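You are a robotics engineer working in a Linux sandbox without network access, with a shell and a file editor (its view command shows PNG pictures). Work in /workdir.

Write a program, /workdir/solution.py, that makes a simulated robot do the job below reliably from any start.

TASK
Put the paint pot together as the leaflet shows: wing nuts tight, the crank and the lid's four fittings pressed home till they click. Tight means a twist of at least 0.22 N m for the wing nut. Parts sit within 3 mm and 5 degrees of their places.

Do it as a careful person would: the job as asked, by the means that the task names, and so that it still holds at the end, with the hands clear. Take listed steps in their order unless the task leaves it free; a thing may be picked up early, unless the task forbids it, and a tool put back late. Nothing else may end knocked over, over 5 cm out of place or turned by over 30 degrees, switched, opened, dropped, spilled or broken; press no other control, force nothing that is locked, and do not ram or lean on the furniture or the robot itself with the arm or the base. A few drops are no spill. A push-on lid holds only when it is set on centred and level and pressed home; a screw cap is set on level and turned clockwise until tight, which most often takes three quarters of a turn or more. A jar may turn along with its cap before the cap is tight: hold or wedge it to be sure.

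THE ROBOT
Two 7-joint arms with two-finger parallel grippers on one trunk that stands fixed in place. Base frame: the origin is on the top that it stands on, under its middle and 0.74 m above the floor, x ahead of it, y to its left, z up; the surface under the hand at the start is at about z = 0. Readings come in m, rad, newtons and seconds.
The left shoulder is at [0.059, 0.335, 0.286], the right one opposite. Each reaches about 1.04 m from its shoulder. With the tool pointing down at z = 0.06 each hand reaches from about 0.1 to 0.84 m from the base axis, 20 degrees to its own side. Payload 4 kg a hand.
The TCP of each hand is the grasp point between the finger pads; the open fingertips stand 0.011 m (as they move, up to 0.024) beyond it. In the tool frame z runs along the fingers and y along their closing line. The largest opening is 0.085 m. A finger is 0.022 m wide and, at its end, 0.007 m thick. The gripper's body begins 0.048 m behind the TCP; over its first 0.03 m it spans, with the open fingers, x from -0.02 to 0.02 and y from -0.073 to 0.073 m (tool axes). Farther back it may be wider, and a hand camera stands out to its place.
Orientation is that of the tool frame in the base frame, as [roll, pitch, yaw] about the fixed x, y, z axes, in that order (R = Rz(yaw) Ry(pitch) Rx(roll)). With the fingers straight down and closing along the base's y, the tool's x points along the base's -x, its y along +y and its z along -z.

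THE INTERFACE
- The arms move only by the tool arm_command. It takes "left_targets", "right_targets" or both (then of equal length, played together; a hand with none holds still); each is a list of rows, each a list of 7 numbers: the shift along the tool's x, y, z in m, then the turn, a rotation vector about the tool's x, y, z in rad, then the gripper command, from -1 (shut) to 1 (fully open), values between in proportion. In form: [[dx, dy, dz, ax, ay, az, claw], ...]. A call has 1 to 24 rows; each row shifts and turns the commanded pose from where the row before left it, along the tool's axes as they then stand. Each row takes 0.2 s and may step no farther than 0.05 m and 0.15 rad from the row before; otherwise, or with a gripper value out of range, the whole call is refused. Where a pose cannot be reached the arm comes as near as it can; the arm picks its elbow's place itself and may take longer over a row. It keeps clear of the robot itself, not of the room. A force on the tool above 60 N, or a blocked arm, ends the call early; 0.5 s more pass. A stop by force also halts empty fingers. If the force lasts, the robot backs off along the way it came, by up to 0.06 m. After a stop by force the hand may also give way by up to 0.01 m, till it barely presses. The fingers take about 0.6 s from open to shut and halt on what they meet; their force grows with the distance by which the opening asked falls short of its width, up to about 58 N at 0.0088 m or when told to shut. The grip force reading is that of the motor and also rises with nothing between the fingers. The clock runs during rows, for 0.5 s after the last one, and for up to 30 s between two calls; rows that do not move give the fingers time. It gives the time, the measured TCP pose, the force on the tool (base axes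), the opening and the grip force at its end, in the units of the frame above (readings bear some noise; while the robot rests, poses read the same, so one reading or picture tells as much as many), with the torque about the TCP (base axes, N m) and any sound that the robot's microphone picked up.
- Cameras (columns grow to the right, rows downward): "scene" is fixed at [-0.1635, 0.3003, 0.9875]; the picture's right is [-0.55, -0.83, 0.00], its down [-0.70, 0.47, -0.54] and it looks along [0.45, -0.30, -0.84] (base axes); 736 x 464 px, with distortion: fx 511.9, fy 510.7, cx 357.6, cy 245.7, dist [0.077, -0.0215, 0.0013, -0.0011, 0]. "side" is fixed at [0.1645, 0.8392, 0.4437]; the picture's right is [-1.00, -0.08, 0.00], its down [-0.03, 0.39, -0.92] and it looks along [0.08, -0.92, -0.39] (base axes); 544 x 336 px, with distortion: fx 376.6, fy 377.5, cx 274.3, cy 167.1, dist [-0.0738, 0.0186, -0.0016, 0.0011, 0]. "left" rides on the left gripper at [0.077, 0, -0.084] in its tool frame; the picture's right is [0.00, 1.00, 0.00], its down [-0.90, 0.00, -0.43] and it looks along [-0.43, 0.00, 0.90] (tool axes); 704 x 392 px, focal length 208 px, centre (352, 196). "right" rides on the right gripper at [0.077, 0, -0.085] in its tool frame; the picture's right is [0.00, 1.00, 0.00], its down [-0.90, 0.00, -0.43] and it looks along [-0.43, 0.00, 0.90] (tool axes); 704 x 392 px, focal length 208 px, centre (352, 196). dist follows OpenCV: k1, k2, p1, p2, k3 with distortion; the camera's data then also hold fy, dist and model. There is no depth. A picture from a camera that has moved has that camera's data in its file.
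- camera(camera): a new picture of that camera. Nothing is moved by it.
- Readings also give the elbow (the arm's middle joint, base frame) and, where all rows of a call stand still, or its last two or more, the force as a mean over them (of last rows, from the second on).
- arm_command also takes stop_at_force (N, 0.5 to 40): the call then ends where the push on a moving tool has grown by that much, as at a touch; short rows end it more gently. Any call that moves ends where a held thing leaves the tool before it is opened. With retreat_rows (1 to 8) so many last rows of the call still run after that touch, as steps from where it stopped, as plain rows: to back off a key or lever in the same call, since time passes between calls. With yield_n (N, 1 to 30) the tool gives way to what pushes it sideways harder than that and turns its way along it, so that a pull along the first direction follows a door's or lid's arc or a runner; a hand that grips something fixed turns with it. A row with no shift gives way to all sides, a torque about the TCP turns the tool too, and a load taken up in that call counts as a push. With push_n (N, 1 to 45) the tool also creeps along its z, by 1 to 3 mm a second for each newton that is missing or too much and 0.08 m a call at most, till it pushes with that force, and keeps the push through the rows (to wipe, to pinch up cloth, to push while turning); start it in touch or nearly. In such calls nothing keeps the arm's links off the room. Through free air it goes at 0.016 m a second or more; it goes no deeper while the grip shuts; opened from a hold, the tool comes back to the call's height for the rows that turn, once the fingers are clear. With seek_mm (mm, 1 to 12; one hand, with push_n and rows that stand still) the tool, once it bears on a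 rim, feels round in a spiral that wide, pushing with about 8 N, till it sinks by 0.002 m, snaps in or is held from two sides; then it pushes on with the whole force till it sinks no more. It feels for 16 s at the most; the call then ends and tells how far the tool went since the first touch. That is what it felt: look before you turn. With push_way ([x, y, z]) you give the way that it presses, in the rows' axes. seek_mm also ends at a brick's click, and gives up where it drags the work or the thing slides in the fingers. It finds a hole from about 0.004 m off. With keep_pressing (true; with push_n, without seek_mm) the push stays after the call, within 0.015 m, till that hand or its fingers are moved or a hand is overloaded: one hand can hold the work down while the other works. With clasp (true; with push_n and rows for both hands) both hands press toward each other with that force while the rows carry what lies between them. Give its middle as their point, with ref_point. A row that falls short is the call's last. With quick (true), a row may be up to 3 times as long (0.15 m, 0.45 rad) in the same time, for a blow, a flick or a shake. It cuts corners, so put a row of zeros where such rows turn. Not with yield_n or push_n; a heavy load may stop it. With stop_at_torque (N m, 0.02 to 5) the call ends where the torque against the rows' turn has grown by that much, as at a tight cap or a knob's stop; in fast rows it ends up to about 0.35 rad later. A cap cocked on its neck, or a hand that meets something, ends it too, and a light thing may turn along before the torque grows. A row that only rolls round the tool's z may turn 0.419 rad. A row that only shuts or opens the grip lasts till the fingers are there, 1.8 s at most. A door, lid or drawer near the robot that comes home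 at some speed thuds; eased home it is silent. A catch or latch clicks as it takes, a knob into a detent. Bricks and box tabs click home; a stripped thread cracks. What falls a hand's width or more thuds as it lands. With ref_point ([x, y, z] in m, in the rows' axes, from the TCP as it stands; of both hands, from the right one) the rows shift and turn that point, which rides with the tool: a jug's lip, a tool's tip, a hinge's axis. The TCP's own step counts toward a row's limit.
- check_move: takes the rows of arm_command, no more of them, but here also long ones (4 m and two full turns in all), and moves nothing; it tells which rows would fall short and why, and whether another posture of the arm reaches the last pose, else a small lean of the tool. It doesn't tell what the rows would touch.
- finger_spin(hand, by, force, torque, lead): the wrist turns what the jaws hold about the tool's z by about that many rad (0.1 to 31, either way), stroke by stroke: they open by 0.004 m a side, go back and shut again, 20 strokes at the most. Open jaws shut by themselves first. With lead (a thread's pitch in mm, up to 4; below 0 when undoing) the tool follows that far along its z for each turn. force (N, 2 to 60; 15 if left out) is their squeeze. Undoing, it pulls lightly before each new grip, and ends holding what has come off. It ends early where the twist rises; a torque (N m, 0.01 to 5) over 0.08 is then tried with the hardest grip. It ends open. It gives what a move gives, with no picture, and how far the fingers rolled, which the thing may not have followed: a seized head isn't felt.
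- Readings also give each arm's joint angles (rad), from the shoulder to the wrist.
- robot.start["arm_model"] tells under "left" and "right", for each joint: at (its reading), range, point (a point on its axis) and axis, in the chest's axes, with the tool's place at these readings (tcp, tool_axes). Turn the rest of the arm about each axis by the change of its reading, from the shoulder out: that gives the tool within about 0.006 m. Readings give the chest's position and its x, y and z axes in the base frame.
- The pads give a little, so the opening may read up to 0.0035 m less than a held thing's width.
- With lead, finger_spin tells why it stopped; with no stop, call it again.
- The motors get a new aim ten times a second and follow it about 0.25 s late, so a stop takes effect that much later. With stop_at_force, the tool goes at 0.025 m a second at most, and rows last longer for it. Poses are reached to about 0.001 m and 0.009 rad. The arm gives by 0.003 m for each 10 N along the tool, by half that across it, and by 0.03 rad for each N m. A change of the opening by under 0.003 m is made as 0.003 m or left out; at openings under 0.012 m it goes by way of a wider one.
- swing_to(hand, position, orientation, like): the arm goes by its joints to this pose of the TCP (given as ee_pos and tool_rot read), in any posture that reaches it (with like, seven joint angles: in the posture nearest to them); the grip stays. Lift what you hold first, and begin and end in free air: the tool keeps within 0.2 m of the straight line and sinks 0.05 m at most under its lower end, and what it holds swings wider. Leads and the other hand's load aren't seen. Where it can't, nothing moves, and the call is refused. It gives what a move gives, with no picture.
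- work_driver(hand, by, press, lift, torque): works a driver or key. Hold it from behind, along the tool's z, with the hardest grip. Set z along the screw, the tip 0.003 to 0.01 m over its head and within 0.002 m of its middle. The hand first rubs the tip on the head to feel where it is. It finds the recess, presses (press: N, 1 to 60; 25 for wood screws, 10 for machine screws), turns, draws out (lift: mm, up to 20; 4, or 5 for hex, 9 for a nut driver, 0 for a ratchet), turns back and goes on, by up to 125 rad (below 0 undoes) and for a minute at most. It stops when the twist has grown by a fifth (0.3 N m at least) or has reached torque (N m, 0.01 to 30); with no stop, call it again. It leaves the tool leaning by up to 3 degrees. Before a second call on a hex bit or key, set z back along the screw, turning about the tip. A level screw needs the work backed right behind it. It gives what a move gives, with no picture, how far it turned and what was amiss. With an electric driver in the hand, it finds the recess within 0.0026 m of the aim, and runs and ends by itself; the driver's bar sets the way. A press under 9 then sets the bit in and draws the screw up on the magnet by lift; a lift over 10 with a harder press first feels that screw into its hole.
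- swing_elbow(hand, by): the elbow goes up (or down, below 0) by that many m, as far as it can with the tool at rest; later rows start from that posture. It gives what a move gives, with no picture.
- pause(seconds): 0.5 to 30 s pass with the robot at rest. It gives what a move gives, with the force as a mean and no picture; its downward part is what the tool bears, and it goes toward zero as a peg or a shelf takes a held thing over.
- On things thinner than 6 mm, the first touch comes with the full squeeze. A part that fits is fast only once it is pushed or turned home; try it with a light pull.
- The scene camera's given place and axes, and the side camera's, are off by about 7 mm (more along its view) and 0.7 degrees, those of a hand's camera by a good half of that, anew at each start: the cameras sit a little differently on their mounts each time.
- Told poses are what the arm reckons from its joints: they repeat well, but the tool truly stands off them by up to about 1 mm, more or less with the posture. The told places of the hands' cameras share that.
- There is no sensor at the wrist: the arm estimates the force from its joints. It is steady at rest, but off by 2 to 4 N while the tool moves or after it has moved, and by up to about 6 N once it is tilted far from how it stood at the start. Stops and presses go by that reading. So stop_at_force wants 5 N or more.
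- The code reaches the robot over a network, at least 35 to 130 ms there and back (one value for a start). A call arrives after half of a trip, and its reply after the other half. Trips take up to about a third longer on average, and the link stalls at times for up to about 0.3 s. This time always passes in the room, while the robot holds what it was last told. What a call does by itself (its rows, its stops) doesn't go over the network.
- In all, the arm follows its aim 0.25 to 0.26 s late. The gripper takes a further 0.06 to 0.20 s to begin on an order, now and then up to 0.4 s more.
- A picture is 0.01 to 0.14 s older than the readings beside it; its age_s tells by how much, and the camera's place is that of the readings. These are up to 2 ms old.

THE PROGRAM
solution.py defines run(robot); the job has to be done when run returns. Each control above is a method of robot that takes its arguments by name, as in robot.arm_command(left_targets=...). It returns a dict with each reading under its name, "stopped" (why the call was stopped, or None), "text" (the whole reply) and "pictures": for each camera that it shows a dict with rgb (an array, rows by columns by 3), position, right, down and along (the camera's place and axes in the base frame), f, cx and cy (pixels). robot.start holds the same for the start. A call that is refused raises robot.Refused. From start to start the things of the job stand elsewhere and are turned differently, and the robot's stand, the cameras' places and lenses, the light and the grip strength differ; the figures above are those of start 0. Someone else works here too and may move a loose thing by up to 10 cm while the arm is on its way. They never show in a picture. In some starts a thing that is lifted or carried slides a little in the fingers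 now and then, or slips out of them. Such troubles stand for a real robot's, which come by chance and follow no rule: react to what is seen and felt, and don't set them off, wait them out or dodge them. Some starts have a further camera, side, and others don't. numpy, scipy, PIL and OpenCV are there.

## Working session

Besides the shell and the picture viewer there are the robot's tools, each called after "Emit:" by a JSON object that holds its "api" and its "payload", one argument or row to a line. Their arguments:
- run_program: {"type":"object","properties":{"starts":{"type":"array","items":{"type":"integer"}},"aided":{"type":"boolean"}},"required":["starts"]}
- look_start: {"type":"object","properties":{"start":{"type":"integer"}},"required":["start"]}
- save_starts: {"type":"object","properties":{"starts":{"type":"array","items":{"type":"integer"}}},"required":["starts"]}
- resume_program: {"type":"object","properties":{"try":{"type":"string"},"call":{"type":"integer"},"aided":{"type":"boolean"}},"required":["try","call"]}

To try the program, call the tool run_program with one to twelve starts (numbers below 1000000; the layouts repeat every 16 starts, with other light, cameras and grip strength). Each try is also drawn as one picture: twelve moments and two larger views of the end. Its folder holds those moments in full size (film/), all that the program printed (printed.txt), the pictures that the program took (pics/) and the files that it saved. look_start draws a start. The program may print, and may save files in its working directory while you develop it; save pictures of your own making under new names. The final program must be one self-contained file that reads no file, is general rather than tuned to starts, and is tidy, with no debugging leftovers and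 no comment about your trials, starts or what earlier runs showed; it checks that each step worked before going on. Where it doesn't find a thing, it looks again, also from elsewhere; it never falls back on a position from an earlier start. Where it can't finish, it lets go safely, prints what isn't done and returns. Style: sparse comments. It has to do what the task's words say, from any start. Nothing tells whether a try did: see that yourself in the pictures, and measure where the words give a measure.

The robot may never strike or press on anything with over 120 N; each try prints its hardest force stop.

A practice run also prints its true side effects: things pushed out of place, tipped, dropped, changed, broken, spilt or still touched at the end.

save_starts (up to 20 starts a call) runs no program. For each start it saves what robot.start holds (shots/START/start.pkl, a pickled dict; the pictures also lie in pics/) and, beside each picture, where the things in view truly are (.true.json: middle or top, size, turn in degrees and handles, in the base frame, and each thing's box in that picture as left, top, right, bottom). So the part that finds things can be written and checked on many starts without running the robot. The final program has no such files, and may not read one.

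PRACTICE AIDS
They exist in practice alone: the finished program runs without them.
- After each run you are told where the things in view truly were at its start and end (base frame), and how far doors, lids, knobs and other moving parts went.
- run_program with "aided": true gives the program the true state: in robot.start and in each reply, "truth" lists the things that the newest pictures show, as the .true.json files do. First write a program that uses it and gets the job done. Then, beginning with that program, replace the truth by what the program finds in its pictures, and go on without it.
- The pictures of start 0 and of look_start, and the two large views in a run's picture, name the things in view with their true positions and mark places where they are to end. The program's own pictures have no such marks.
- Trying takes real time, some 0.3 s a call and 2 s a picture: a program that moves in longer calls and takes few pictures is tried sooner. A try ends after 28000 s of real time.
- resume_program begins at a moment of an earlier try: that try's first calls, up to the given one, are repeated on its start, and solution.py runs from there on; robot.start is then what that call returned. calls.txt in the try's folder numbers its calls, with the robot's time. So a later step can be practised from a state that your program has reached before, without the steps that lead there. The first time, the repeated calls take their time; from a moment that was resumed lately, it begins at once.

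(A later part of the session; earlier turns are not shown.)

```bash
cd /workdir && cat src/d_arm.py src/d_plan.py
```

```text
# ---------------------------------------------------------------- the arms

LINKS = 0.4208, 0.3143, 0.3095
LIMITS = np.array([3.05, 2.2, 3.05, 2.53, 3.05, 2.04, 3.05])
SWIVELS = np.repeat([0, 15, -15, 30, -30, 50, -50, 70, -70], 2) * DEG
WRIST_SIDES = np.tile([1, -1], len(SWIVELS) // 2)
WIDEST = 0.0853
DOWN = spin(Y, np.pi)
LENS = shift([0.077, 0, -0.0845]) @ spin(Y, -25.5 * DEG)


def fingertip(gap):
    """How far the fingertips stand beyond the TCP."""
    return np.sqrt(0.0575 ** 2 - (gap / 2 - 0.0057) ** 2) - 0.033


@lru_cache(maxsize=None)
def hand_spheres(gap_mm):
    """The hand, with camera and wrist, as centres and radii in the tool frame."""
    inner, tip = gap_mm / 2, fingertip(gap_mm * MM) / MM
    knuckle = inner + 25.5, tip - 51
    finger = [(x, inner + 3.75, tip - z, 3.75) for x in (-7.2, -2.4, 2.4, 7.2)
              for z in range(4, 35, 5)]
    finger += [(x, inner + y, tip, 0) for x in (-11, 11) for y in (0, 7.5)]
    for start, end, xs, radius in (((inner + 8, tip - 34), knuckle, (-6, 6), 7.5),
                                   (knuckle, (62, -63.5 - 0.28 * gap_mm), (-6, 6), 8),
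                                   ((inner + 7.5, tip - 44.5), (13, -77.5), (-13, 0, 13), 6.5)):
        finger += [(x, y, z, radius) for x in xs for y, z in np.linspace(start, end, 4)]
    rest = [(0, y, -81, 20) for y in (-25, 0, 25)]
    rest += [(26 * np.cos(a), 26 * np.sin(a), -90, 13) for a in circle(8)]
    rest += [(0, 0, -112, 40), (0, 0, -135, 40), (-46, 0, -92, 18), (-46, 0, -112, 18)]
    rest += [(82, 0, -94, 23), (55, 0, -100, 15)] + [(68, y, -160, 25) for y in (-28, 0, 28)]
    rest += [(0, 0, z, 52) for z in (-175, -210, -245, -280)]
    spheres = np.vstack([finger, np.array(finger) * [1, -1, 1, 1], rest]) * MM
    return spheres[:, :3], spheres[:, 3]


def tip_room(bodies, tools, gap):
    corners = np.array(list(product((-0.011, 0.011), (-gap / 2, gap / 2), [fingertip(gap)])))
    return distances(bodies, apply(tools, corners), limit=0.004).min(-1)


def hand_room(bodies, tools, gap, limit=0.05):
    centres, radii = hand_spheres(round(gap / MM))
    return distances(bodies, apply(tools, centres), radii, limit).min(-1)


class Arm:
    def __init__(self, cell, name):
        self.cell, self.name = cell, name
        self.side = 1 if name == "left" else -1
        self.signs = np.array([-1, 1, 1, 1, 1, 1, 1] if name == "left" else [1, 1, -1, 1, -1, 1, -1])
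        self.shoulder = np.array([0.06, 0.33 * self.side, 0.286])
        self.claw = 1.0
        self.load = self.grip = self.width = None
        self.troubles = 0
        self.mount = np.zeros(6)
        resting = shift([0.38, 0.36 * self.side, 0.33]) @ spin(Z, self.side * np.pi / 2) @ DOWN
        self.home = self.solve(resting[None])[0, 0]
        self.at_home = self.as_body(self.home, resting)

    @property
    def other(self):
        return self.cell.arms[self.side > 0]

    def reading(self, what):
        return np.array(self.cell.state[f"{self.name}_{what}"])

    @property
    def joints(self):
        return self.reading("joint angles") * self.signs

    @property
    def gap(self):
        return float(self.reading("finger_gap"))

    @property
    def tool(self):
        pose = shift(self.reading("ee_pos"))
        pose[:3, :3] = Rotation.from_euler("xyz", self.reading("tool_rot")).as_matrix()
        return pose

    def forward(self, joints):
        """Elbow, wrist and tool pose."""
        q = np.moveaxis(joints, -1, 0)
        elbow = shift(self.shoulder) @ spin(Z, q[0]) @ spin(Y, q[1]) @ rise(LINKS[0])
        wrist = elbow @ spin(Z, q[2]) @ spin(Y, q[3]) @ rise(LINKS[1])
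        tool = wrist @ spin(Z, q[4]) @ spin(Y, q[5]) @ spin(Z, q[6] + np.pi) @ rise(LINKS[2])
        return elbow[..., :3, 3], wrist[..., :3, 3], tool

    def solve(self, tools):
        """Joint angles for each elbow swivel and wrist side (first axis) and each tool pose."""
        wrist = tools[:, :3, 3] - LINKS[2] * tools[:, :3, 2] - self.shoulder
        span = norm(wrist, axis=1)[:, None]
        along = wrist / span
        upward = UP - along * along[:, 2:]
        upward /= norm(upward, axis=1)[:, None]
        foot = np.minimum((LINKS[0] ** 2 - LINKS[1] ** 2 + span ** 2) / (2 * span), LINKS[0])
        swivel = SWIVELS[:, None, None]
        elbow = foot * along + np.sqrt(LINKS[0] ** 2 - foot ** 2) * (
            np.cos(swivel) * upward + np.sin(swivel) * np.cross(along, upward))
        side = np.where((elbow * wrist)[..., :2].sum(-1) < 0, -1, 1)
        q1 = np.arctan2(side * elbow[..., 1], side * elbow[..., 0])
        q2 = side * np.arctan2(np.hypot(elbow[..., 0], elbow[..., 1]), elbow[..., 2])
        upper = spin(Z, q1) @ spin(Y, q2)
        fore = ((wrist - elbow)[..., None, :] @ upper[..., :3, :3])[..., 0, :]
        q3 = np.arctan2(fore[..., 1], fore[..., 0])
        q4 = np.arctan2(np.hypot(fore[..., 0], fore[..., 1]), fore[..., 2])
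        left = np.swapaxes(upper @ spin(Z, q3) @ spin(Y, q4), -1, -2)[..., :3, :3] @ tools[:, :3, :3]
        side = WRIST_SIDES[:, None]
        q5 = np.arctan2(side * left[..., 1, 2], side * left[..., 0, 2])
        q6 = side * np.arccos(np.clip(left[..., 2, 2], -1, 1))
        q7 = np.arctan2(-side * left[..., 2, 1], side * left[..., 2, 0])
        joints = np.stack([q1, q2, q3, q4, q5, q6, q7], -1)
        joints[:, span[:, 0] > LINKS[0] + LINKS[1] - 0.015] = 9
        return joints

    def as_body(self, joints, tool):
        elbow, wrist, _ = self.forward(joints)
        hand = [box(None, *spans, frame=tool) for spans in (
            ((-13, 13), (-55, 55), (-40, 25)), ((-65, 45), (-75, 75), (-135, -35)), ((40, 105), (-55, 55), (-190, -70)))]
        return Body(self.name, [rod(self.shoulder, elbow + 0.15 * (elbow - self.shoulder), 0.07),
                                rod(elbow, wrist + 0.2 * (wrist - elbow), 0.065),
                                rod(wrist, tool[:3, 3] - 0.1 * tool[:3, 2], 0.055), *hand], np.eye(4))

    def obstacles(self, without=(), now=False):
        """What this arm must keep off. An idle other arm counts as gone home, unless asked as of now."""
        other = self.other
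        limb = other.as_body(other.joints, other.tool) if now or other.load else other.at_home
        return self.cell.known([self.load, *without]) + [limb]

    def spheres(self):
        """Centres and radii that stand in for the arm in pictures."""
        elbow, wrist, _ = self.forward(self.joints)
        centres, radii = hand_spheres(round(self.gap / MM))
        links = np.vstack([np.linspace(self.shoulder, elbow, 8), np.linspace(elbow, wrist, 7)])
        return np.vstack([apply(self.tool, centres), links]), np.r_[radii, np.full(len(links), 0.055)]

    def picture(self):
        self.order("camera", camera=self.name)
        shot = self.cell.state["pictures"][self.name]
        return Picture(self, shot, [np.concatenate(both) for both in zip(self.spheres(), self.other.spheres())])

    def link_room(self, bodies, joints):
        elbow, wrist, tool = self.forward(joints)
        upper = np.linspace(0.45 * self.shoulder + 0.55 * elbow, elbow, 3, axis=-2)
        fore = np.linspace(elbow, wrist, 5, axis=-2)[..., 1:, :]
        hand = apply(tool, np.array([[0, 0, -0.02], [0.03, 0, -0.1], [0.02, 0, -0.18]]))
        folded = norm(upper[..., None, :] - hand[..., None, :, :], axis=-1).min((-1, -2)) - 0.15
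        return np.minimum(distances(bodies, np.concatenate([upper, fore], -2), 0.066).min(-1), folded)

    def posture(self, paths, costs=0.0, haste=0.15, avoid=()):
        """Picks the tool path, and the posture at its start, that the arm follows most easily."""
        paths = np.asarray(paths)
        joints = self.solve(paths.reshape(-1, 4, 4)).reshape(len(SWIVELS), *paths.shape[:2], 7)
        spare = (LIMITS - np.abs(joints)).min((2, 3))
        jumps = np.abs(np.diff(joints, axis=2)).max((2, 3), initial=0)
        cost = (costs + (np.abs(SWIVELS) + 0.3 * (WRIST_SIDES < 0))[:, None]
                + 3 * np.maximum(0.5 - spare, 0) + 4 * np.maximum(0.45 - np.abs(joints[..., 5]).min(2), 0)
                + 0.15 * np.abs(joints[..., 4]).max(2) + haste * np.abs(joints[:, :, 0] - self.joints).max(2))
        usable = np.argwhere((spare > 0.12) & (jumps < 0.7))
        usable = usable[np.argsort(cost[tuple(usable.T)])]
        bodies = self.obstacles() + list(avoid)
        for first in range(0, len(usable), 30):
            batch = usable[first:first + 30]
            room = self.link_room(bodies, joints[tuple(batch.T)]).min(1)
            for option, index in batch[room > 0.02][:1]:
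                return SimpleNamespace(arm=self, cost=cost[option, index], index=index,
                                       joints=joints[option, index, 0], path=paths[index])
        return None

    def room(self, bodies, joints):
        model_error = self.tool[:3, 3] - self.forward(self.joints)[2][:3, 3]
        nearness = np.exp(-norm(joints - self.joints, axis=1))
        tools = shift(np.outer(nearness, model_error)) @ self.forward(joints)[2]
        room = np.minimum(self.link_room(bodies, joints), hand_room(bodies, tools, self.gap))
        if self.load:
            room = np.minimum(room, distances(bodies, apply(tools @ self.grip, self.load.skin)).min(-1))
        return room

    def route(self, goal):
        """Postures that lead to the goal, in swings that touch nothing."""
        start, bodies = self.joints, self.obstacles(now=True)
        ends = self.forward(np.array([start, goal]))[2]
        end_room = self.room(bodies, np.array([start, goal]))

        @lru_cache(maxsize=None)
        def toll(a, b):
            span = np.abs(np.subtract(b, a))
            joints = np.linspace(a, b, int(span @ [40, 40, 30, 30, 20, 20, 8]) + 2)
            track = self.forward(joints)[2][:, :3, 3]
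            if (norm(track - np.linspace(track[0], track[-1], len(track)), axis=1).max() > 0.17
                    or track[:, 2].min() < min(track[0, 2], track[-1, 2]) - 0.04):
                return np.inf
            near_ends = end_room - 0.002 + 0.1 * norm(track[:, None] - ends[:, :3, 3], axis=2)
            room = self.room(bodies, joints)
            spare = room[room < near_ends.min(1)].min(initial=0.03)
            return 300 * (0.03 - spare) if spare > 0.01 else np.inf

        def length(via):
            return np.abs(np.diff([start, *via, goal], axis=0)).max(1).sum() + 0.3 * len(via)

        if end_room[1] < 0.003:
            return None
        lifted = []
        for joints, tool in zip((start, goal), ends):
            options = self.solve(rise([0.04, 0.1, 0.18, 0.26]) @ tool)
            nearest = np.abs(options - joints).sum(2).argmin(0)
            lifted.append([q for q in options[nearest, range(4)] if (np.abs(q) < LIMITS - 0.05).all()])
        vias = [[]] + [[q] for q in lifted[0] + lifted[1]] + [list(pair) for pair in product(*lifted)]
        for _ in range(2):
            best, least = None, np.inf
            for via in sorted(vias, key=length):
                cost, stops = length(via), [tuple(q) for q in (start, *via, goal)]
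                for leg in zip(stops, stops[1:]):
                    cost += toll(*leg) if cost < least else 0
                if cost < least:
                    best, least = via + [goal], cost
            if best:
                return best
            middles = (start + goal) / 2 + self.cell.random.normal(size=(60, 7)) * 0.4
            middles = middles[(np.abs(middles) < LIMITS - 0.1).all(1) & (middles[:, 3] > 0.3)]
            vias = [via for middle in middles[self.room(bodies, middles) > 0.045]
                    for via in ([middle], lifted[0][1:2] + [middle] + lifted[1][1:2])]
        return None

    def order(self, control, **arguments):
        """Gives the robot an order; tells why it stopped early, if it did."""
        self.cell.state = getattr(self.cell.robot, control)(**arguments)
        return self.cell.state["stopped"]

    def check_load(self):
        if self.load and self.gap < 0.4 * self.width:
            part, self.load = self.load, None
            part.pose, part.last = None, self.tool[:3, 3]
            raise Setback(f"the {part.name} slipped out of the fingers")

    def halted(self, why):
        self.order("pause", seconds=1.0)
        self.check_load()
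        self.cell.doubt = True
        raise Setback(f"the {self.name} arm was halted: {why}")

    def swing(self, goal):
        """Goes through free air to a posture."""
        for _ in range(3):
            route = self.route(goal)
            try:
                for joints in route or ():
                    tool = self.forward(joints)[2]
                    stopped = self.order(
                        "swing_to", hand=self.name, position=tool[:3, 3].tolist(),
                        orientation=Rotation.from_matrix(tool[:3, :3]).as_euler("xyz").tolist(),
                        like=(joints * self.signs).tolist())
                    if stopped:
                        self.halted(stopped)
                if route:
                    return
            except self.cell.robot.Refused as refusal:  #DEBUG
                log("REFUSED", refusal)  #DEBUG
            except self.cell.robot.Refused:
                pass
            self.ease_off()
        raise Setback(f"no free way for the {self.name} arm")

    def ease_off(self):
        """Draws the hand a little way off, to where it has most room."""
        ways = [UP, -self.tool[:3, 2], [0, self.side, 0.5], [1, 0, 0.5], [-1, 0, 0.5]]
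        paths = shift(np.multiply.outer(ways, [0.01, 0.025, 0.04]).swapaxes(1, 2)) @ self.tool
        room = hand_room(self.obstacles(now=True), paths, self.gap, 0.08).sum(1)
        self.line(paths[room.argmax(), -1], stop_at_force=12)

    def park(self):
        if np.abs(self.joints - self.home).max() > 0.15:
            self.swing(self.home)

    def travel(self, posture):
        if not self.other.load:
            self.other.park()
        self.swing(posture.joints)

    def rows(self, rows, **options):
        for first in range(0, len(rows), 24):
            batch = [[*map(float, row), self.claw] for row in rows[first:first + 24]]
            stopped = self.order("arm_command", **{f"{self.name}_targets": batch}, **options)
            if stopped:
                return stopped
        return None

    def line(self, goal, step=0.03, **options):
        whole = unscrew(inv(self.tool) @ goal)
        path = between(self.tool, goal, int(max(norm(whole[:3]) / step, norm(whole[3:]) / 0.12)) + 2)
        return self.rows([unscrew(inv(a) @ b) for a, b in zip(path, path[1:])], **options)

    def settle(self, goal, step=0.03):
        for _ in range(3):
            stopped = self.line(goal, step)
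            miss = unscrew(inv(self.tool) @ goal)
            if stopped or norm(miss[:3]) > 0.01:
                self.halted(stopped or "it fell short")
            if norm(miss[:3]) < 0.0005 and norm(miss[3:]) < 0.008:
                break

    def open_to(self, gap):
        self.claw = float(np.clip(2 * gap / WIDEST - 1, -1, 1))
        self.rows([np.zeros(6)])


# ---------------------------------------------------------------- choosing grasps

PAD_SPOTS = np.array(list(product((0, 3, -3, 5.5, -5.5, 7.5, -7.5), (13, 10, 7, 5, 3.5, 2.2))))
STEEPEST = 62 * DEG


def tilt(tools):
    return np.arccos(np.clip(-tools[..., 2, 2], -1, 1))


def grasps_at(part, hold, target, arm):
    """The best places on the pads for a hold, each with an opening and a way in."""
    others = arm.obstacles([part])
    sideways, depth = PAD_SPOTS.T
    grasps = hold.frame @ shift(np.c_[-sideways, 0 * depth, depth] * MM - fingertip(hold.width) * UP)
    margin = np.minimum(11 - np.abs(sideways) - abs(hold.spread * np.cos(hold.pitch)),
                        depth - abs(hold.spread * np.sin(hold.pitch)))
    floor = tip_room(others, part.pose @ grasps, hold.width)
    seated = tip_room(others, rise(target.early) @ target.seats[::3, None] @ grasps, hold.width).max(0)
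    costs = 4 / np.maximum(margin, 0.1) + np.abs(sideways) / 60 + 0.5 / depth + 0.2 * (floor < 0.001)
    fit = np.flatnonzero((margin > 1) & (floor > -0.0005) & (seated > 0.0005))
    fit = fit[np.argsort(costs[fit])][:12]
    if not len(fit):
        return []
    tools = part.pose @ grasps[fit]
    options = []
    ways = [UP] if tilt(tools[0]) < 0.2 else [UP, -tools[0, :3, 2]]
    for (detour, way), side in product(enumerate(ways), (0.008, 0.004)):
        opening = hold.width + 2 * side
        paths = shift(np.outer([0.085, 0.06, 0.04, 0.02, 0.007, 0], way)) @ tools[:, None]
        room = hand_room(others, paths, opening, 0.007)
        own = hand_room([part], paths[:, 3:], opening, 0.002).min(1)
        spare = room[:, :-1].min(1)
        cost = costs[fit] + 200 * np.maximum(0.006 - spare, 0) + 60 * (0.008 - side) + 0.3 * detour
        for k in np.flatnonzero((room[:, -1] > -0.0005) & (own > 0.001) & (spare > 0.0025)):
            options.append(SimpleNamespace(cost=cost[k], grasp=grasps[fit[k]], width=hold.width, opening=opening,
                                           path=paths[k, [0, 2, 5]], touch=floor[fit[k]] < 0.001))
        if options and spare.max() > 0.005:
            break
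    return sorted(options, key=lambda option: option.cost)[:3]


def release_at(part, grasp, width, target, arm):
    """The best way to set a held part on one of the target's seats."""
    paths = rise(np.linspace(target.hover, target.early, 4)) @ (target.seats @ grasp)[:, None]
    costs = np.zeros(len(paths)) + target.costs
    free = np.flatnonzero((np.abs(arm.solve(paths[:, -1])) < LIMITS - 0.12).all(2).any(0))
    others = arm.obstacles([part])
    for gap in (width + 0.006, width):
        if not len(free):
            return None
        room = hand_room(others, np.concatenate([paths[free], rise(0.005) @ paths[free, -1:]], 1), gap, 0.007)
        spare = np.delete(room, 3, 1).min(1)
        costs[free] += 100 * np.maximum(0.006 - spare, 0)
        free = free[(room[:, 3] > 0.0005) & (spare > 0.0025)]
    posture = arm.posture(paths[free], costs[free]) if len(free) else None
    if posture:
        posture.seat = target.seats[free[posture.index]]
    return posture


def plan_move(cell, part, target, enough=0.0):
    """An arm and a grasp that take the part from where it is to the target, or None."""
    pitches = circle(24)
    frames = np.array([shift(np.array(point) * MM) @ spin(Z, angle - np.pi / 2) @ DOWN
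                       for point, _, angle, _ in part.holds])
    frames = (frames[:, None] @ spin(Y, pitches)).reshape(-1, 4, 4)
    taken, put = part.pose @ frames, target.seats[0] @ frames
    skew = np.abs(taken[:, 2, 1])
    costs = 0.9 * (tilt(taken) ** 2 + tilt(put) ** 2) + 5 * skew
    usable = np.flatnonzero((tilt(taken) < STEEPEST) & (tilt(put) < STEEPEST + 0.3) & (skew < 0.45))
    best = None
    for arm in sorted(cell.arms, key=lambda arm: norm(arm.shoulder - part.centre())) if len(usable) else ():
        reached = (np.abs(arm.solve(taken[usable] @ rise(-0.01))) < LIMITS - 0.1).all(2).any(0)
        for k in sorted(usable[reached], key=costs.__getitem__):
            if best and (best.cost < costs[k] + 1.2 or best.cost < enough):
                break
            _, width, _, spread = part.holds[k // 24]
            hold = SimpleNamespace(frame=frames[k], width=width * MM, spread=spread, pitch=pitches[k % 24])
            for option in grasps_at(part, hold, target, arm):
                option.cost += costs[k]
                pick = None if best and option.cost + 0.4 > best.cost else arm.posture([option.path])
                if pick is None:
                    break
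                place = release_at(part, option.grasp, option.width, target, arm)
                if place:
                    option.cost += pick.cost + place.cost
                    if best is None or option.cost < best.cost:
                        best = SimpleNamespace(**vars(option), arm=arm, pick=pick, place=place)
                    break
    return best
```

```bash
cd /workdir && cat src/e_cell.py dbg.py build.sh tmp/opt.py
```

```text
# ---------------------------------------------------------------- looking about

SIGHT = LENS @ spin(Y, 15 * DEG)
SURVEY = [(0.36, 0.26), (0.2, 0.38), (0.2, 0.12), (0.36, -0.01), (0.2, -0.14), (0.38, -0.26), (0.2, -0.39), (0.38, -0.48)]
FLOORS = 0.0, BOARD_TOP


class Cell:
    """What is known of the workplace, and the means to learn more."""

    def __init__(self, robot):
        self.robot, self.state = robot, robot.start
        self.random = np.random.default_rng(0)
        self.parts, self.bench, self.stand = make_parts(), make_bench(), make_stand()
        self.unexplored = Body("unexplored", [box(None, (0, 900), (-900, 900), (0, 190))], np.eye(4))
        self.arms = [Arm(self, "left"), Arm(self, "right")]
        self.base, self.doubt, self.done = self.parts["pot"], False, 0

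    def known(self, without=()):
        bodies = [self.stand, self.unexplored, self.bench, *self.parts.values()]
        return [body for body in bodies if body.pose is not None and body not in without]

    def loose(self):
        return [part for part in self.parts.values() if part.seat is None and part is not self.base]

    def fix(self, part):
        """From now on the part counts as one with the pot."""
        part.seat = inv(self.base.pose) @ part.pose

    def follow_base(self):
        for part in self.parts.values():
            if part.seat is not None:
                part.pose = self.base.pose @ part.seat

    def rebase(self, base):
        members = [part for part in self.parts.values() if part not in self.loose() and part is not base]
        self.base, base.seat = base, None
        for part in members:
            self.fix(part)

    def viewpoint(self, arm, points, distance, seen, steepest, turning, avoid):
        """The posture from which an arm's camera best sees the points from a new side."""
        target = points.mean(0)
        slants, azimuths = np.array([(0, 0)] + list(product(np.arange(20, steepest + 1, 20) * DEG, circle(12)))).T
        eyes = shift(target) @ spin(Z, azimuths) @ spin(Y, slants) @ rise(distance) @ DOWN
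        bodies = arm.obstacles()
        solid = [body for body in bodies[:-1] if distances([body], points, limit=0.01).max() > 0.001]
        covered = np.array([hidden(solid, eye, points) for eye in eyes[:, :3, 3]])
        if arm.other.load:
            covered |= [in_line_of_sight(*arm.other.spheres(), eye, points).any(1) for eye in eyes[:, :3, 3]]
        costs = 5 * covered.mean(1) + 0.5 * np.abs(slants - (steepest - 40) * DEG * 2)
        for picture in seen:
            way = target - picture.pose[:3, 3]
            costs += 3 * np.maximum(1.1 - np.arccos(np.abs(eyes[:, :3, 2] @ way / norm(way)).clip(0, 1)), 0)
        tools = (eyes[:, None] @ spin(Z, circle(12)) @ inv(SIGHT)).reshape(-1, 4, 4)
        costs = np.repeat(costs, 12) + 2 * norm(tools[:, :3, 3] - arm.tool[:3, 3], axis=1)
        costs += 0.2 * self.random.random(len(costs))
        for picture in seen:
            costs += turning * np.maximum(tools[:, :3, 1] @ picture.pose[:3, 0], 0)
        free = hand_room(bodies + avoid, tools, arm.gap, 0.03) > 0.025
        return arm.posture(tools[free, None], costs[free], haste=0.6, avoid=avoid) if free.any() else None

    def glance(self, points, distance, seen=(), arms=None, steepest=40, turning=0.0, avoid=()):
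        """Takes a picture of the points with a hand's camera."""
        views = []
        for farther in (0, 0.03, 0.07, 0.12, 0.2):
            if not views or views[0][0] > 4.5 + 12 * farther + turning:
                found = [self.viewpoint(arm, points, distance + farther, seen, steepest, turning, list(avoid))
                         for arm in arms or self.arms]
                views = sorted(views + [(view.cost + 12 * farther, view) for view in found if view], key=lambda v: v[0])
        for _, view in views[:3]:
            try:
                view.arm.travel(view)
                view.arm.order("pause", seconds=0.5)
                log("glance", view.arm.name, "cost %.1f" % _, "dist %.2f" % norm((view.arm.tool @ LENS)[:3, 3] - points.mean(0)))  #DEBUG
                return view.arm.picture()
            except Setback as setback:
                print(setback)
        raise Setback("no view of the place")

    def look_at(self, centre, distance, spread=0.01, count=2):
        points = centre + spread * np.array([[0, 0, 0], [1, 0, 0], [-1, 0, 0], [0, 1, 0], [0, -1, 0]])
        pictures = []
        for _ in range(count):
            pictures.append(self.glance(points, distance, pictures))
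        return pictures

    def survey(self, jitter=0.0):
        """Pictures of the whole top from above."""
        pictures = []
        for spot in SURVEY:
            arm = self.arms[spot[1] < 0]
            eye = shift(np.r_[spot, 0.33] + jitter * self.random.uniform(-1, 1, 3) * [1, 0.5, 0.3])
            yaws = np.array([0, 25, -25, 50, -50, 90, -90]) * DEG
            tools = eye @ spin(Z, yaws - arm.side * np.pi / 2) @ DOWN @ inv(SIGHT)
            free = hand_room(arm.obstacles(), tools, arm.gap) > 0.02
            posture = arm.posture(tools[free, None], 2 * np.abs(yaws[free])) if free.any() else None
            try:
                if posture:
                    arm.travel(posture)
                    pictures.append(arm.picture())
            except Setback as setback:
                print(setback)
        if len(pictures) < 4:
            raise Setback("too little of the top was seen")
        return pictures

    def sort_out(self, parts, pictures, centre=None, reach=1.0):
        """Finds parts on the top, the large ones first, within reach of a centre."""
        corners = apply(self.bench.pose, np.array([[-0.4, -0.57, 0], [0.3, 0.575, 0]]))[:, :2]
        centre = corners.mean(0) if centre is None else centre[:2]
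        low, high = np.clip([centre - reach, centre + reach], *corners)
        search = Search(pictures, low, np.maximum(high, low + 0.05), self.known(parts))
        for kinds in (["pot"], ["lid", "gasket"], ["liner"], ["washer"], SMALL_KINDS):
            group = [part for part in parts if part.kind in kinds]
            parts = [part for part in parts if part not in group]
            identify(group, search, self.known(group + parts), FLOORS)
            search.leave_out([part for part in group if part.pose is not None])
            for part in group:  #DEBUG
                report(self, part, "sorted", part.pose is not None and part.option.match)  #DEBUG

    def explore(self):
        """Finds the board and the parts, and how the cameras sit on the hands."""
        bench, lid, pot = self.bench, self.parts["lid"], self.parts["pot"]
        pictures = self.survey()
        for jitter in (0.05, 0.08, 0):
            guesses = Search(pictures, (0.0, -0.66), (0.62, 0.5), [self.stand]).guesses(bench, 0, 0.0, [0.0])
            if guesses:
                bench.pose = guesses[0][1]
                fit({bench: slack(5, 0.5, 0.1, 1)}, pictures, [])
                for name, place in HOLDERS.items():
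                    self.parts[name].pose = bench.pose @ shift(np.array(place) * MM)
                slacks = {bench: slack(5, 0.5, 0.1, 1), lid: slack(5, 1, 0.5, 3), pot: slack(5, 0.5, 0.1, 1)}
                fit(slacks, pictures, self.known([self.unexplored]), (8, 5, 3, 2, 1), mounts=True)
                log("bench", bench.pose[:3, 3], agreement(bench, pictures, [])[0])  #DEBUG
                if agreement(bench, pictures, [])[0] > 0.3:
                    break
            if not jitter:
                raise Setback("the board wasn't found")
            pictures = self.survey(jitter)
        self.unexplored.pose = None
        self.sort_out(list(self.parts.values()), pictures)
        for part in (pot, lid):
            if part.pose is None:
                self.locate(part)
        close = []
        for arm in self.arms[::-1]:
            seen = []
            for _ in range(4):
                seen.append(self.glance(lid.centre()[None], 0.21, seen, [arm], turning=4))
            close += seen
        slacks = {lid: slack(5, 1, 0.5, 3), pot: slack(5, 1, 0.2, 2)}
        fit(slacks, close, self.known(), (8, 5, 3, 2, 1, 1), mounts=True)
        fit({bench: slack(5, 0.5, 0.1, 1)}, pictures, self.known())
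        for part in self.known([self.stand, bench, lid]):
            fit({part: slack(4, 2, 0.1 / part.reach)}, pictures, self.known())
        for part in self.known([self.stand, bench]):  #DEBUG
            report(self, part, "explored", agreement(part, pictures, self.known())[0])  #DEBUG

    def confirm(self, part, pictures):
        """Sharpens a part's pose; tells whether every picture that shows it bears that out."""
        if part.pose is None:
            return False
        known = self.known()
        match = polish(part, pictures, known, self.random)
        if part.kind == "pot":
            part.pose = best_turn(Body("studs", part.pieces[3:]), part.pose, circle(240), pictures, known)
        lay_down(part, pictures, known, FLOORS)
        singles = [agreement(part, [picture], known) for picture in pictures]
        shown = [single for single, share in singles if share > 0.25]
        report(self, part, "confirm", match, np.round(singles, 2).tolist())  #DEBUG
        return match > PLAIN and len(shown) > 1 and min(shown) > 0.75 * PLAIN

    def recognise(self, part, pictures):
        """Finds a part in close pictures, where it was thought to be or near there."""
        centre = part.centre()
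        for other in self.loose():
            if other is not part and other.pose is not None and norm(other.centre() - centre) < 0.06 + other.reach:
                earlier = other.pose
                fit({other: slack(3, 2, 0.15 / other.reach)}, pictures, self.known(), (4, 2, 1))
                match, share = agreement(other, pictures, self.known())
                if match < 0.55 or share < 0.4:
                    other.pose = earlier
        earlier = part.pose
        self.sort_out([part], pictures, centre, 0.03 + part.reach)
        if part.pose is None:
            part.pose = earlier
        if self.confirm(part, pictures):
            return True
        part.pose = None
        self.sort_out([part], pictures, centre, 0.13 + part.reach)
        return self.confirm(part, pictures)

    def hunt(self, part, everywhere):
        """Looks for a part round where it was last, or over the whole top."""
        if everywhere or part.last is None:
            pictures = self.survey(0.05)
            return self.sort_out([part] if part is self.base else self.loose(), pictures)
        pictures = self.look_at(part.last * [1, 1, 0] + 0.03 * UP, 0.3, 0.09, 3)
        self.sort_out([part], pictures, part.last, 0.3)
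        if part.pose is None and part is not self.base:
            middle = self.base.centre()[:2]
            search = Search(pictures, middle - 0.12, middle + 0.12, [self.bench])
            tops = [0.1, 0.106, 0.012] if self.base.kind == "pot" else [0.006]
            identify([part], search, self.known(), self.base.pose[2, 3] + np.array(tops))

    def locate(self, part):
        """Measures where a part is, from close by."""
        for attempt in range(5):
            if part.pose is None:
                self.hunt(part, everywhere=attempt > 1)
            if part.pose is not None:
                part.last = part.centre()
                if self.recognise(part, self.look_at(part.last, 0.13 + 1.1 * part.reach, 0.5 * part.reach)):
                    return
                part.pose = None
        raise Setback(f"the {part.name} wasn't found")

    def measure_base(self, pictures):
        """Refits the pot, or its lid once that is on; tells whether the pictures bear it out."""
        base, earlier = self.base, self.base.pose
        fit({base: slack(2, 1, 0.4, 1)}, pictures, self.known(), (5, 3, 2, 1, 1))
        match, share = agreement(base, pictures, self.known())
        report(self, base, "base", match, share)  #DEBUG
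        if match < 0.42:
            base.pose = earlier
        self.follow_base()
        self.doubt = match < 0.42
        return not self.doubt

    def locate_base(self):
        """Measures the pot afresh from close by."""
        members = [part for part in self.parts.values() if part.seat is not None]
        pictures = self.look_at(self.base.centre(), 0.22, 0.05)
        if not self.measure_base(pictures):
            earlier = self.base.pose
            for part in members:
                part.pose = None
            try:
                floor = [earlier[2, 3]]
                identify([self.base], Search(pictures, earlier[:2, 3] - 0.2, earlier[:2, 3] + 0.2, [self.bench]), [], floor)
                if not self.confirm(self.base, pictures):
                    self.base.pose = earlier
                    raise Setback("the pot wasn't found")
            finally:
                self.follow_base()


# ---- development only
import pickle, time, builtins, traceback, base64
np.set_printoptions(precision=4, suppress=True, linewidth=250)
TN={'pot liner':'liner','paint stirrer':'stirrer','lid gasket':'gasket','pot lid':'lid','paint pot':'pot','pickup tube':'tube','nylon washer':'washer','wing nut':'nut','pressure gauge':'gauge','relief valve':'valve','air coupler':'coupler','stirrer crank':'crank'}
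G=SimpleNamespace(n=0,t=0,truth={},out=None,record=True,stop=None,resume=None)
def log(*a):
    if G.out is None: G.out=open('log.txt','a')
    builtins.print('%4d %5.0f %4.0f'%(G.n,G.t,time.process_time()),*[round(float(x),2) if isinstance(x,(float,np.floating)) else x for x in a],file=G.out,flush=True)
def print(*a):
    log('!!',*a); builtins.print(G.n,*[str(x)[:130] for x in a])
def report(cell,part,what,*a):
    T=G.truth.get(part.kind); e=''
    if T and part.pose is not None:
        t=min(T,key=lambda t:norm(part.centre()-t['centre'])); e='err %s tilt %.0f/%d'%(((part.centre()-t['centre'])*1000).round(1),np.degrees(lean(part.pose)),t['tilt'])
    log(what,part.name,None if part.pose is None else part.centre().round(3),*a,e)
class Done(Exception): pass
def dump(cell):
    return dict(parts={n:(p.pose,p.seat,p.last) for n,p in cell.parts.items()},bench=cell.bench.pose,base=cell.base.name,
      cell={k:v for k,v in vars(cell).items() if k not in('robot','state','parts','bench','stand','unexplored','arms','base')},
      arms=[dict({k:v for k,v in vars(a).items() if k in('claw','grip','width','mount','troubles')},load=a.load and a.load.name) for a in cell.arms],n=G.n)
def restore(cell,d):
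    for n,v in d['parts'].items(): cell.parts[n].pose,cell.parts[n].seat,cell.parts[n].last=v
    cell.bench.pose=d['bench']; cell.unexplored.pose=None; cell.base=cell.parts[d['base']]; vars(cell).update(d['cell']); G.n=d['n']
    for a,v in zip(cell.arms,d['arms']): vars(a).update(v); a.load=a.load and cell.parts[a.load]
def checkpoint(cell,tag):
    log('== CHECK',tag)
    if G.record:
        with open('checks.pk','ab') as f: pickle.dump((tag,dump(cell)),f)
    if G.stop and tag.startswith(G.stop): raise Done
class Proxy:
    def __init__(s,r): s.r,s.Refused,s.start=r,r.Refused,r.start; s.keep('start',{},r.start)
    def keep(s,name,k,r):
        if isinstance(r,dict):
            G.t=r.get('t',G.t)
            for kind in {t['name'] for t in r.get('truth') or []}&set(TN): G.truth[TN[kind]]=[t for t in r['truth'] if t['name']==kind]
            x=[l for l in r.get('text','').split('\n') if l.startswith('heard')]
            if x or (r.get('stopped') and 'as was asked' not in r['stopped']): log('  >>',name,x,(r.get('stopped') or '')[:200])
            r=dict(r,pictures={c:{a:b for a,b in p.items() if a!='rgb'} for c,p in (r.get('pictures') or {}).items()})
        if G.record:
            with open('replies.pk','ab') as f: pickle.dump((G.n,name,k,r),f)
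    def __getattr__(s,name):
        def call(**k):
            G.n+=1
            try: r=getattr(s.r,name)(**k)
            except s.Refused as e: s.keep(name,k,str(e)); raise
            s.keep(name,k,r); return r
        return call
def run(robot):
    cell=Cell(Proxy(robot))
    if G.resume: restore(cell,pickle.loads(base64.b64decode(G.resume)))
    try: globals().get('experiment',work)(cell)
    except Done: pass
    except Exception: builtins.print(traceback.format_exc()[-900:]); log(traceback.format_exc())
    builtins.print('steps done',cell.done,'t',G.t,'cpu %.0f'%time.process_time())
#!/bin/bash
# build.sh [extra.py] : dev build (with debug lines); build.sh final : tidy build
cd /workdir
if [ "$1" = final ]; then cat src/[a-g]_*.py | grep -v '#DEBUG' > solution.py
else cat src/[a-g]_*.py "$@" > solution.py; fi
python3 -m py_compile solution.py && wc -l solution.py
G.stop='washer 2'
```

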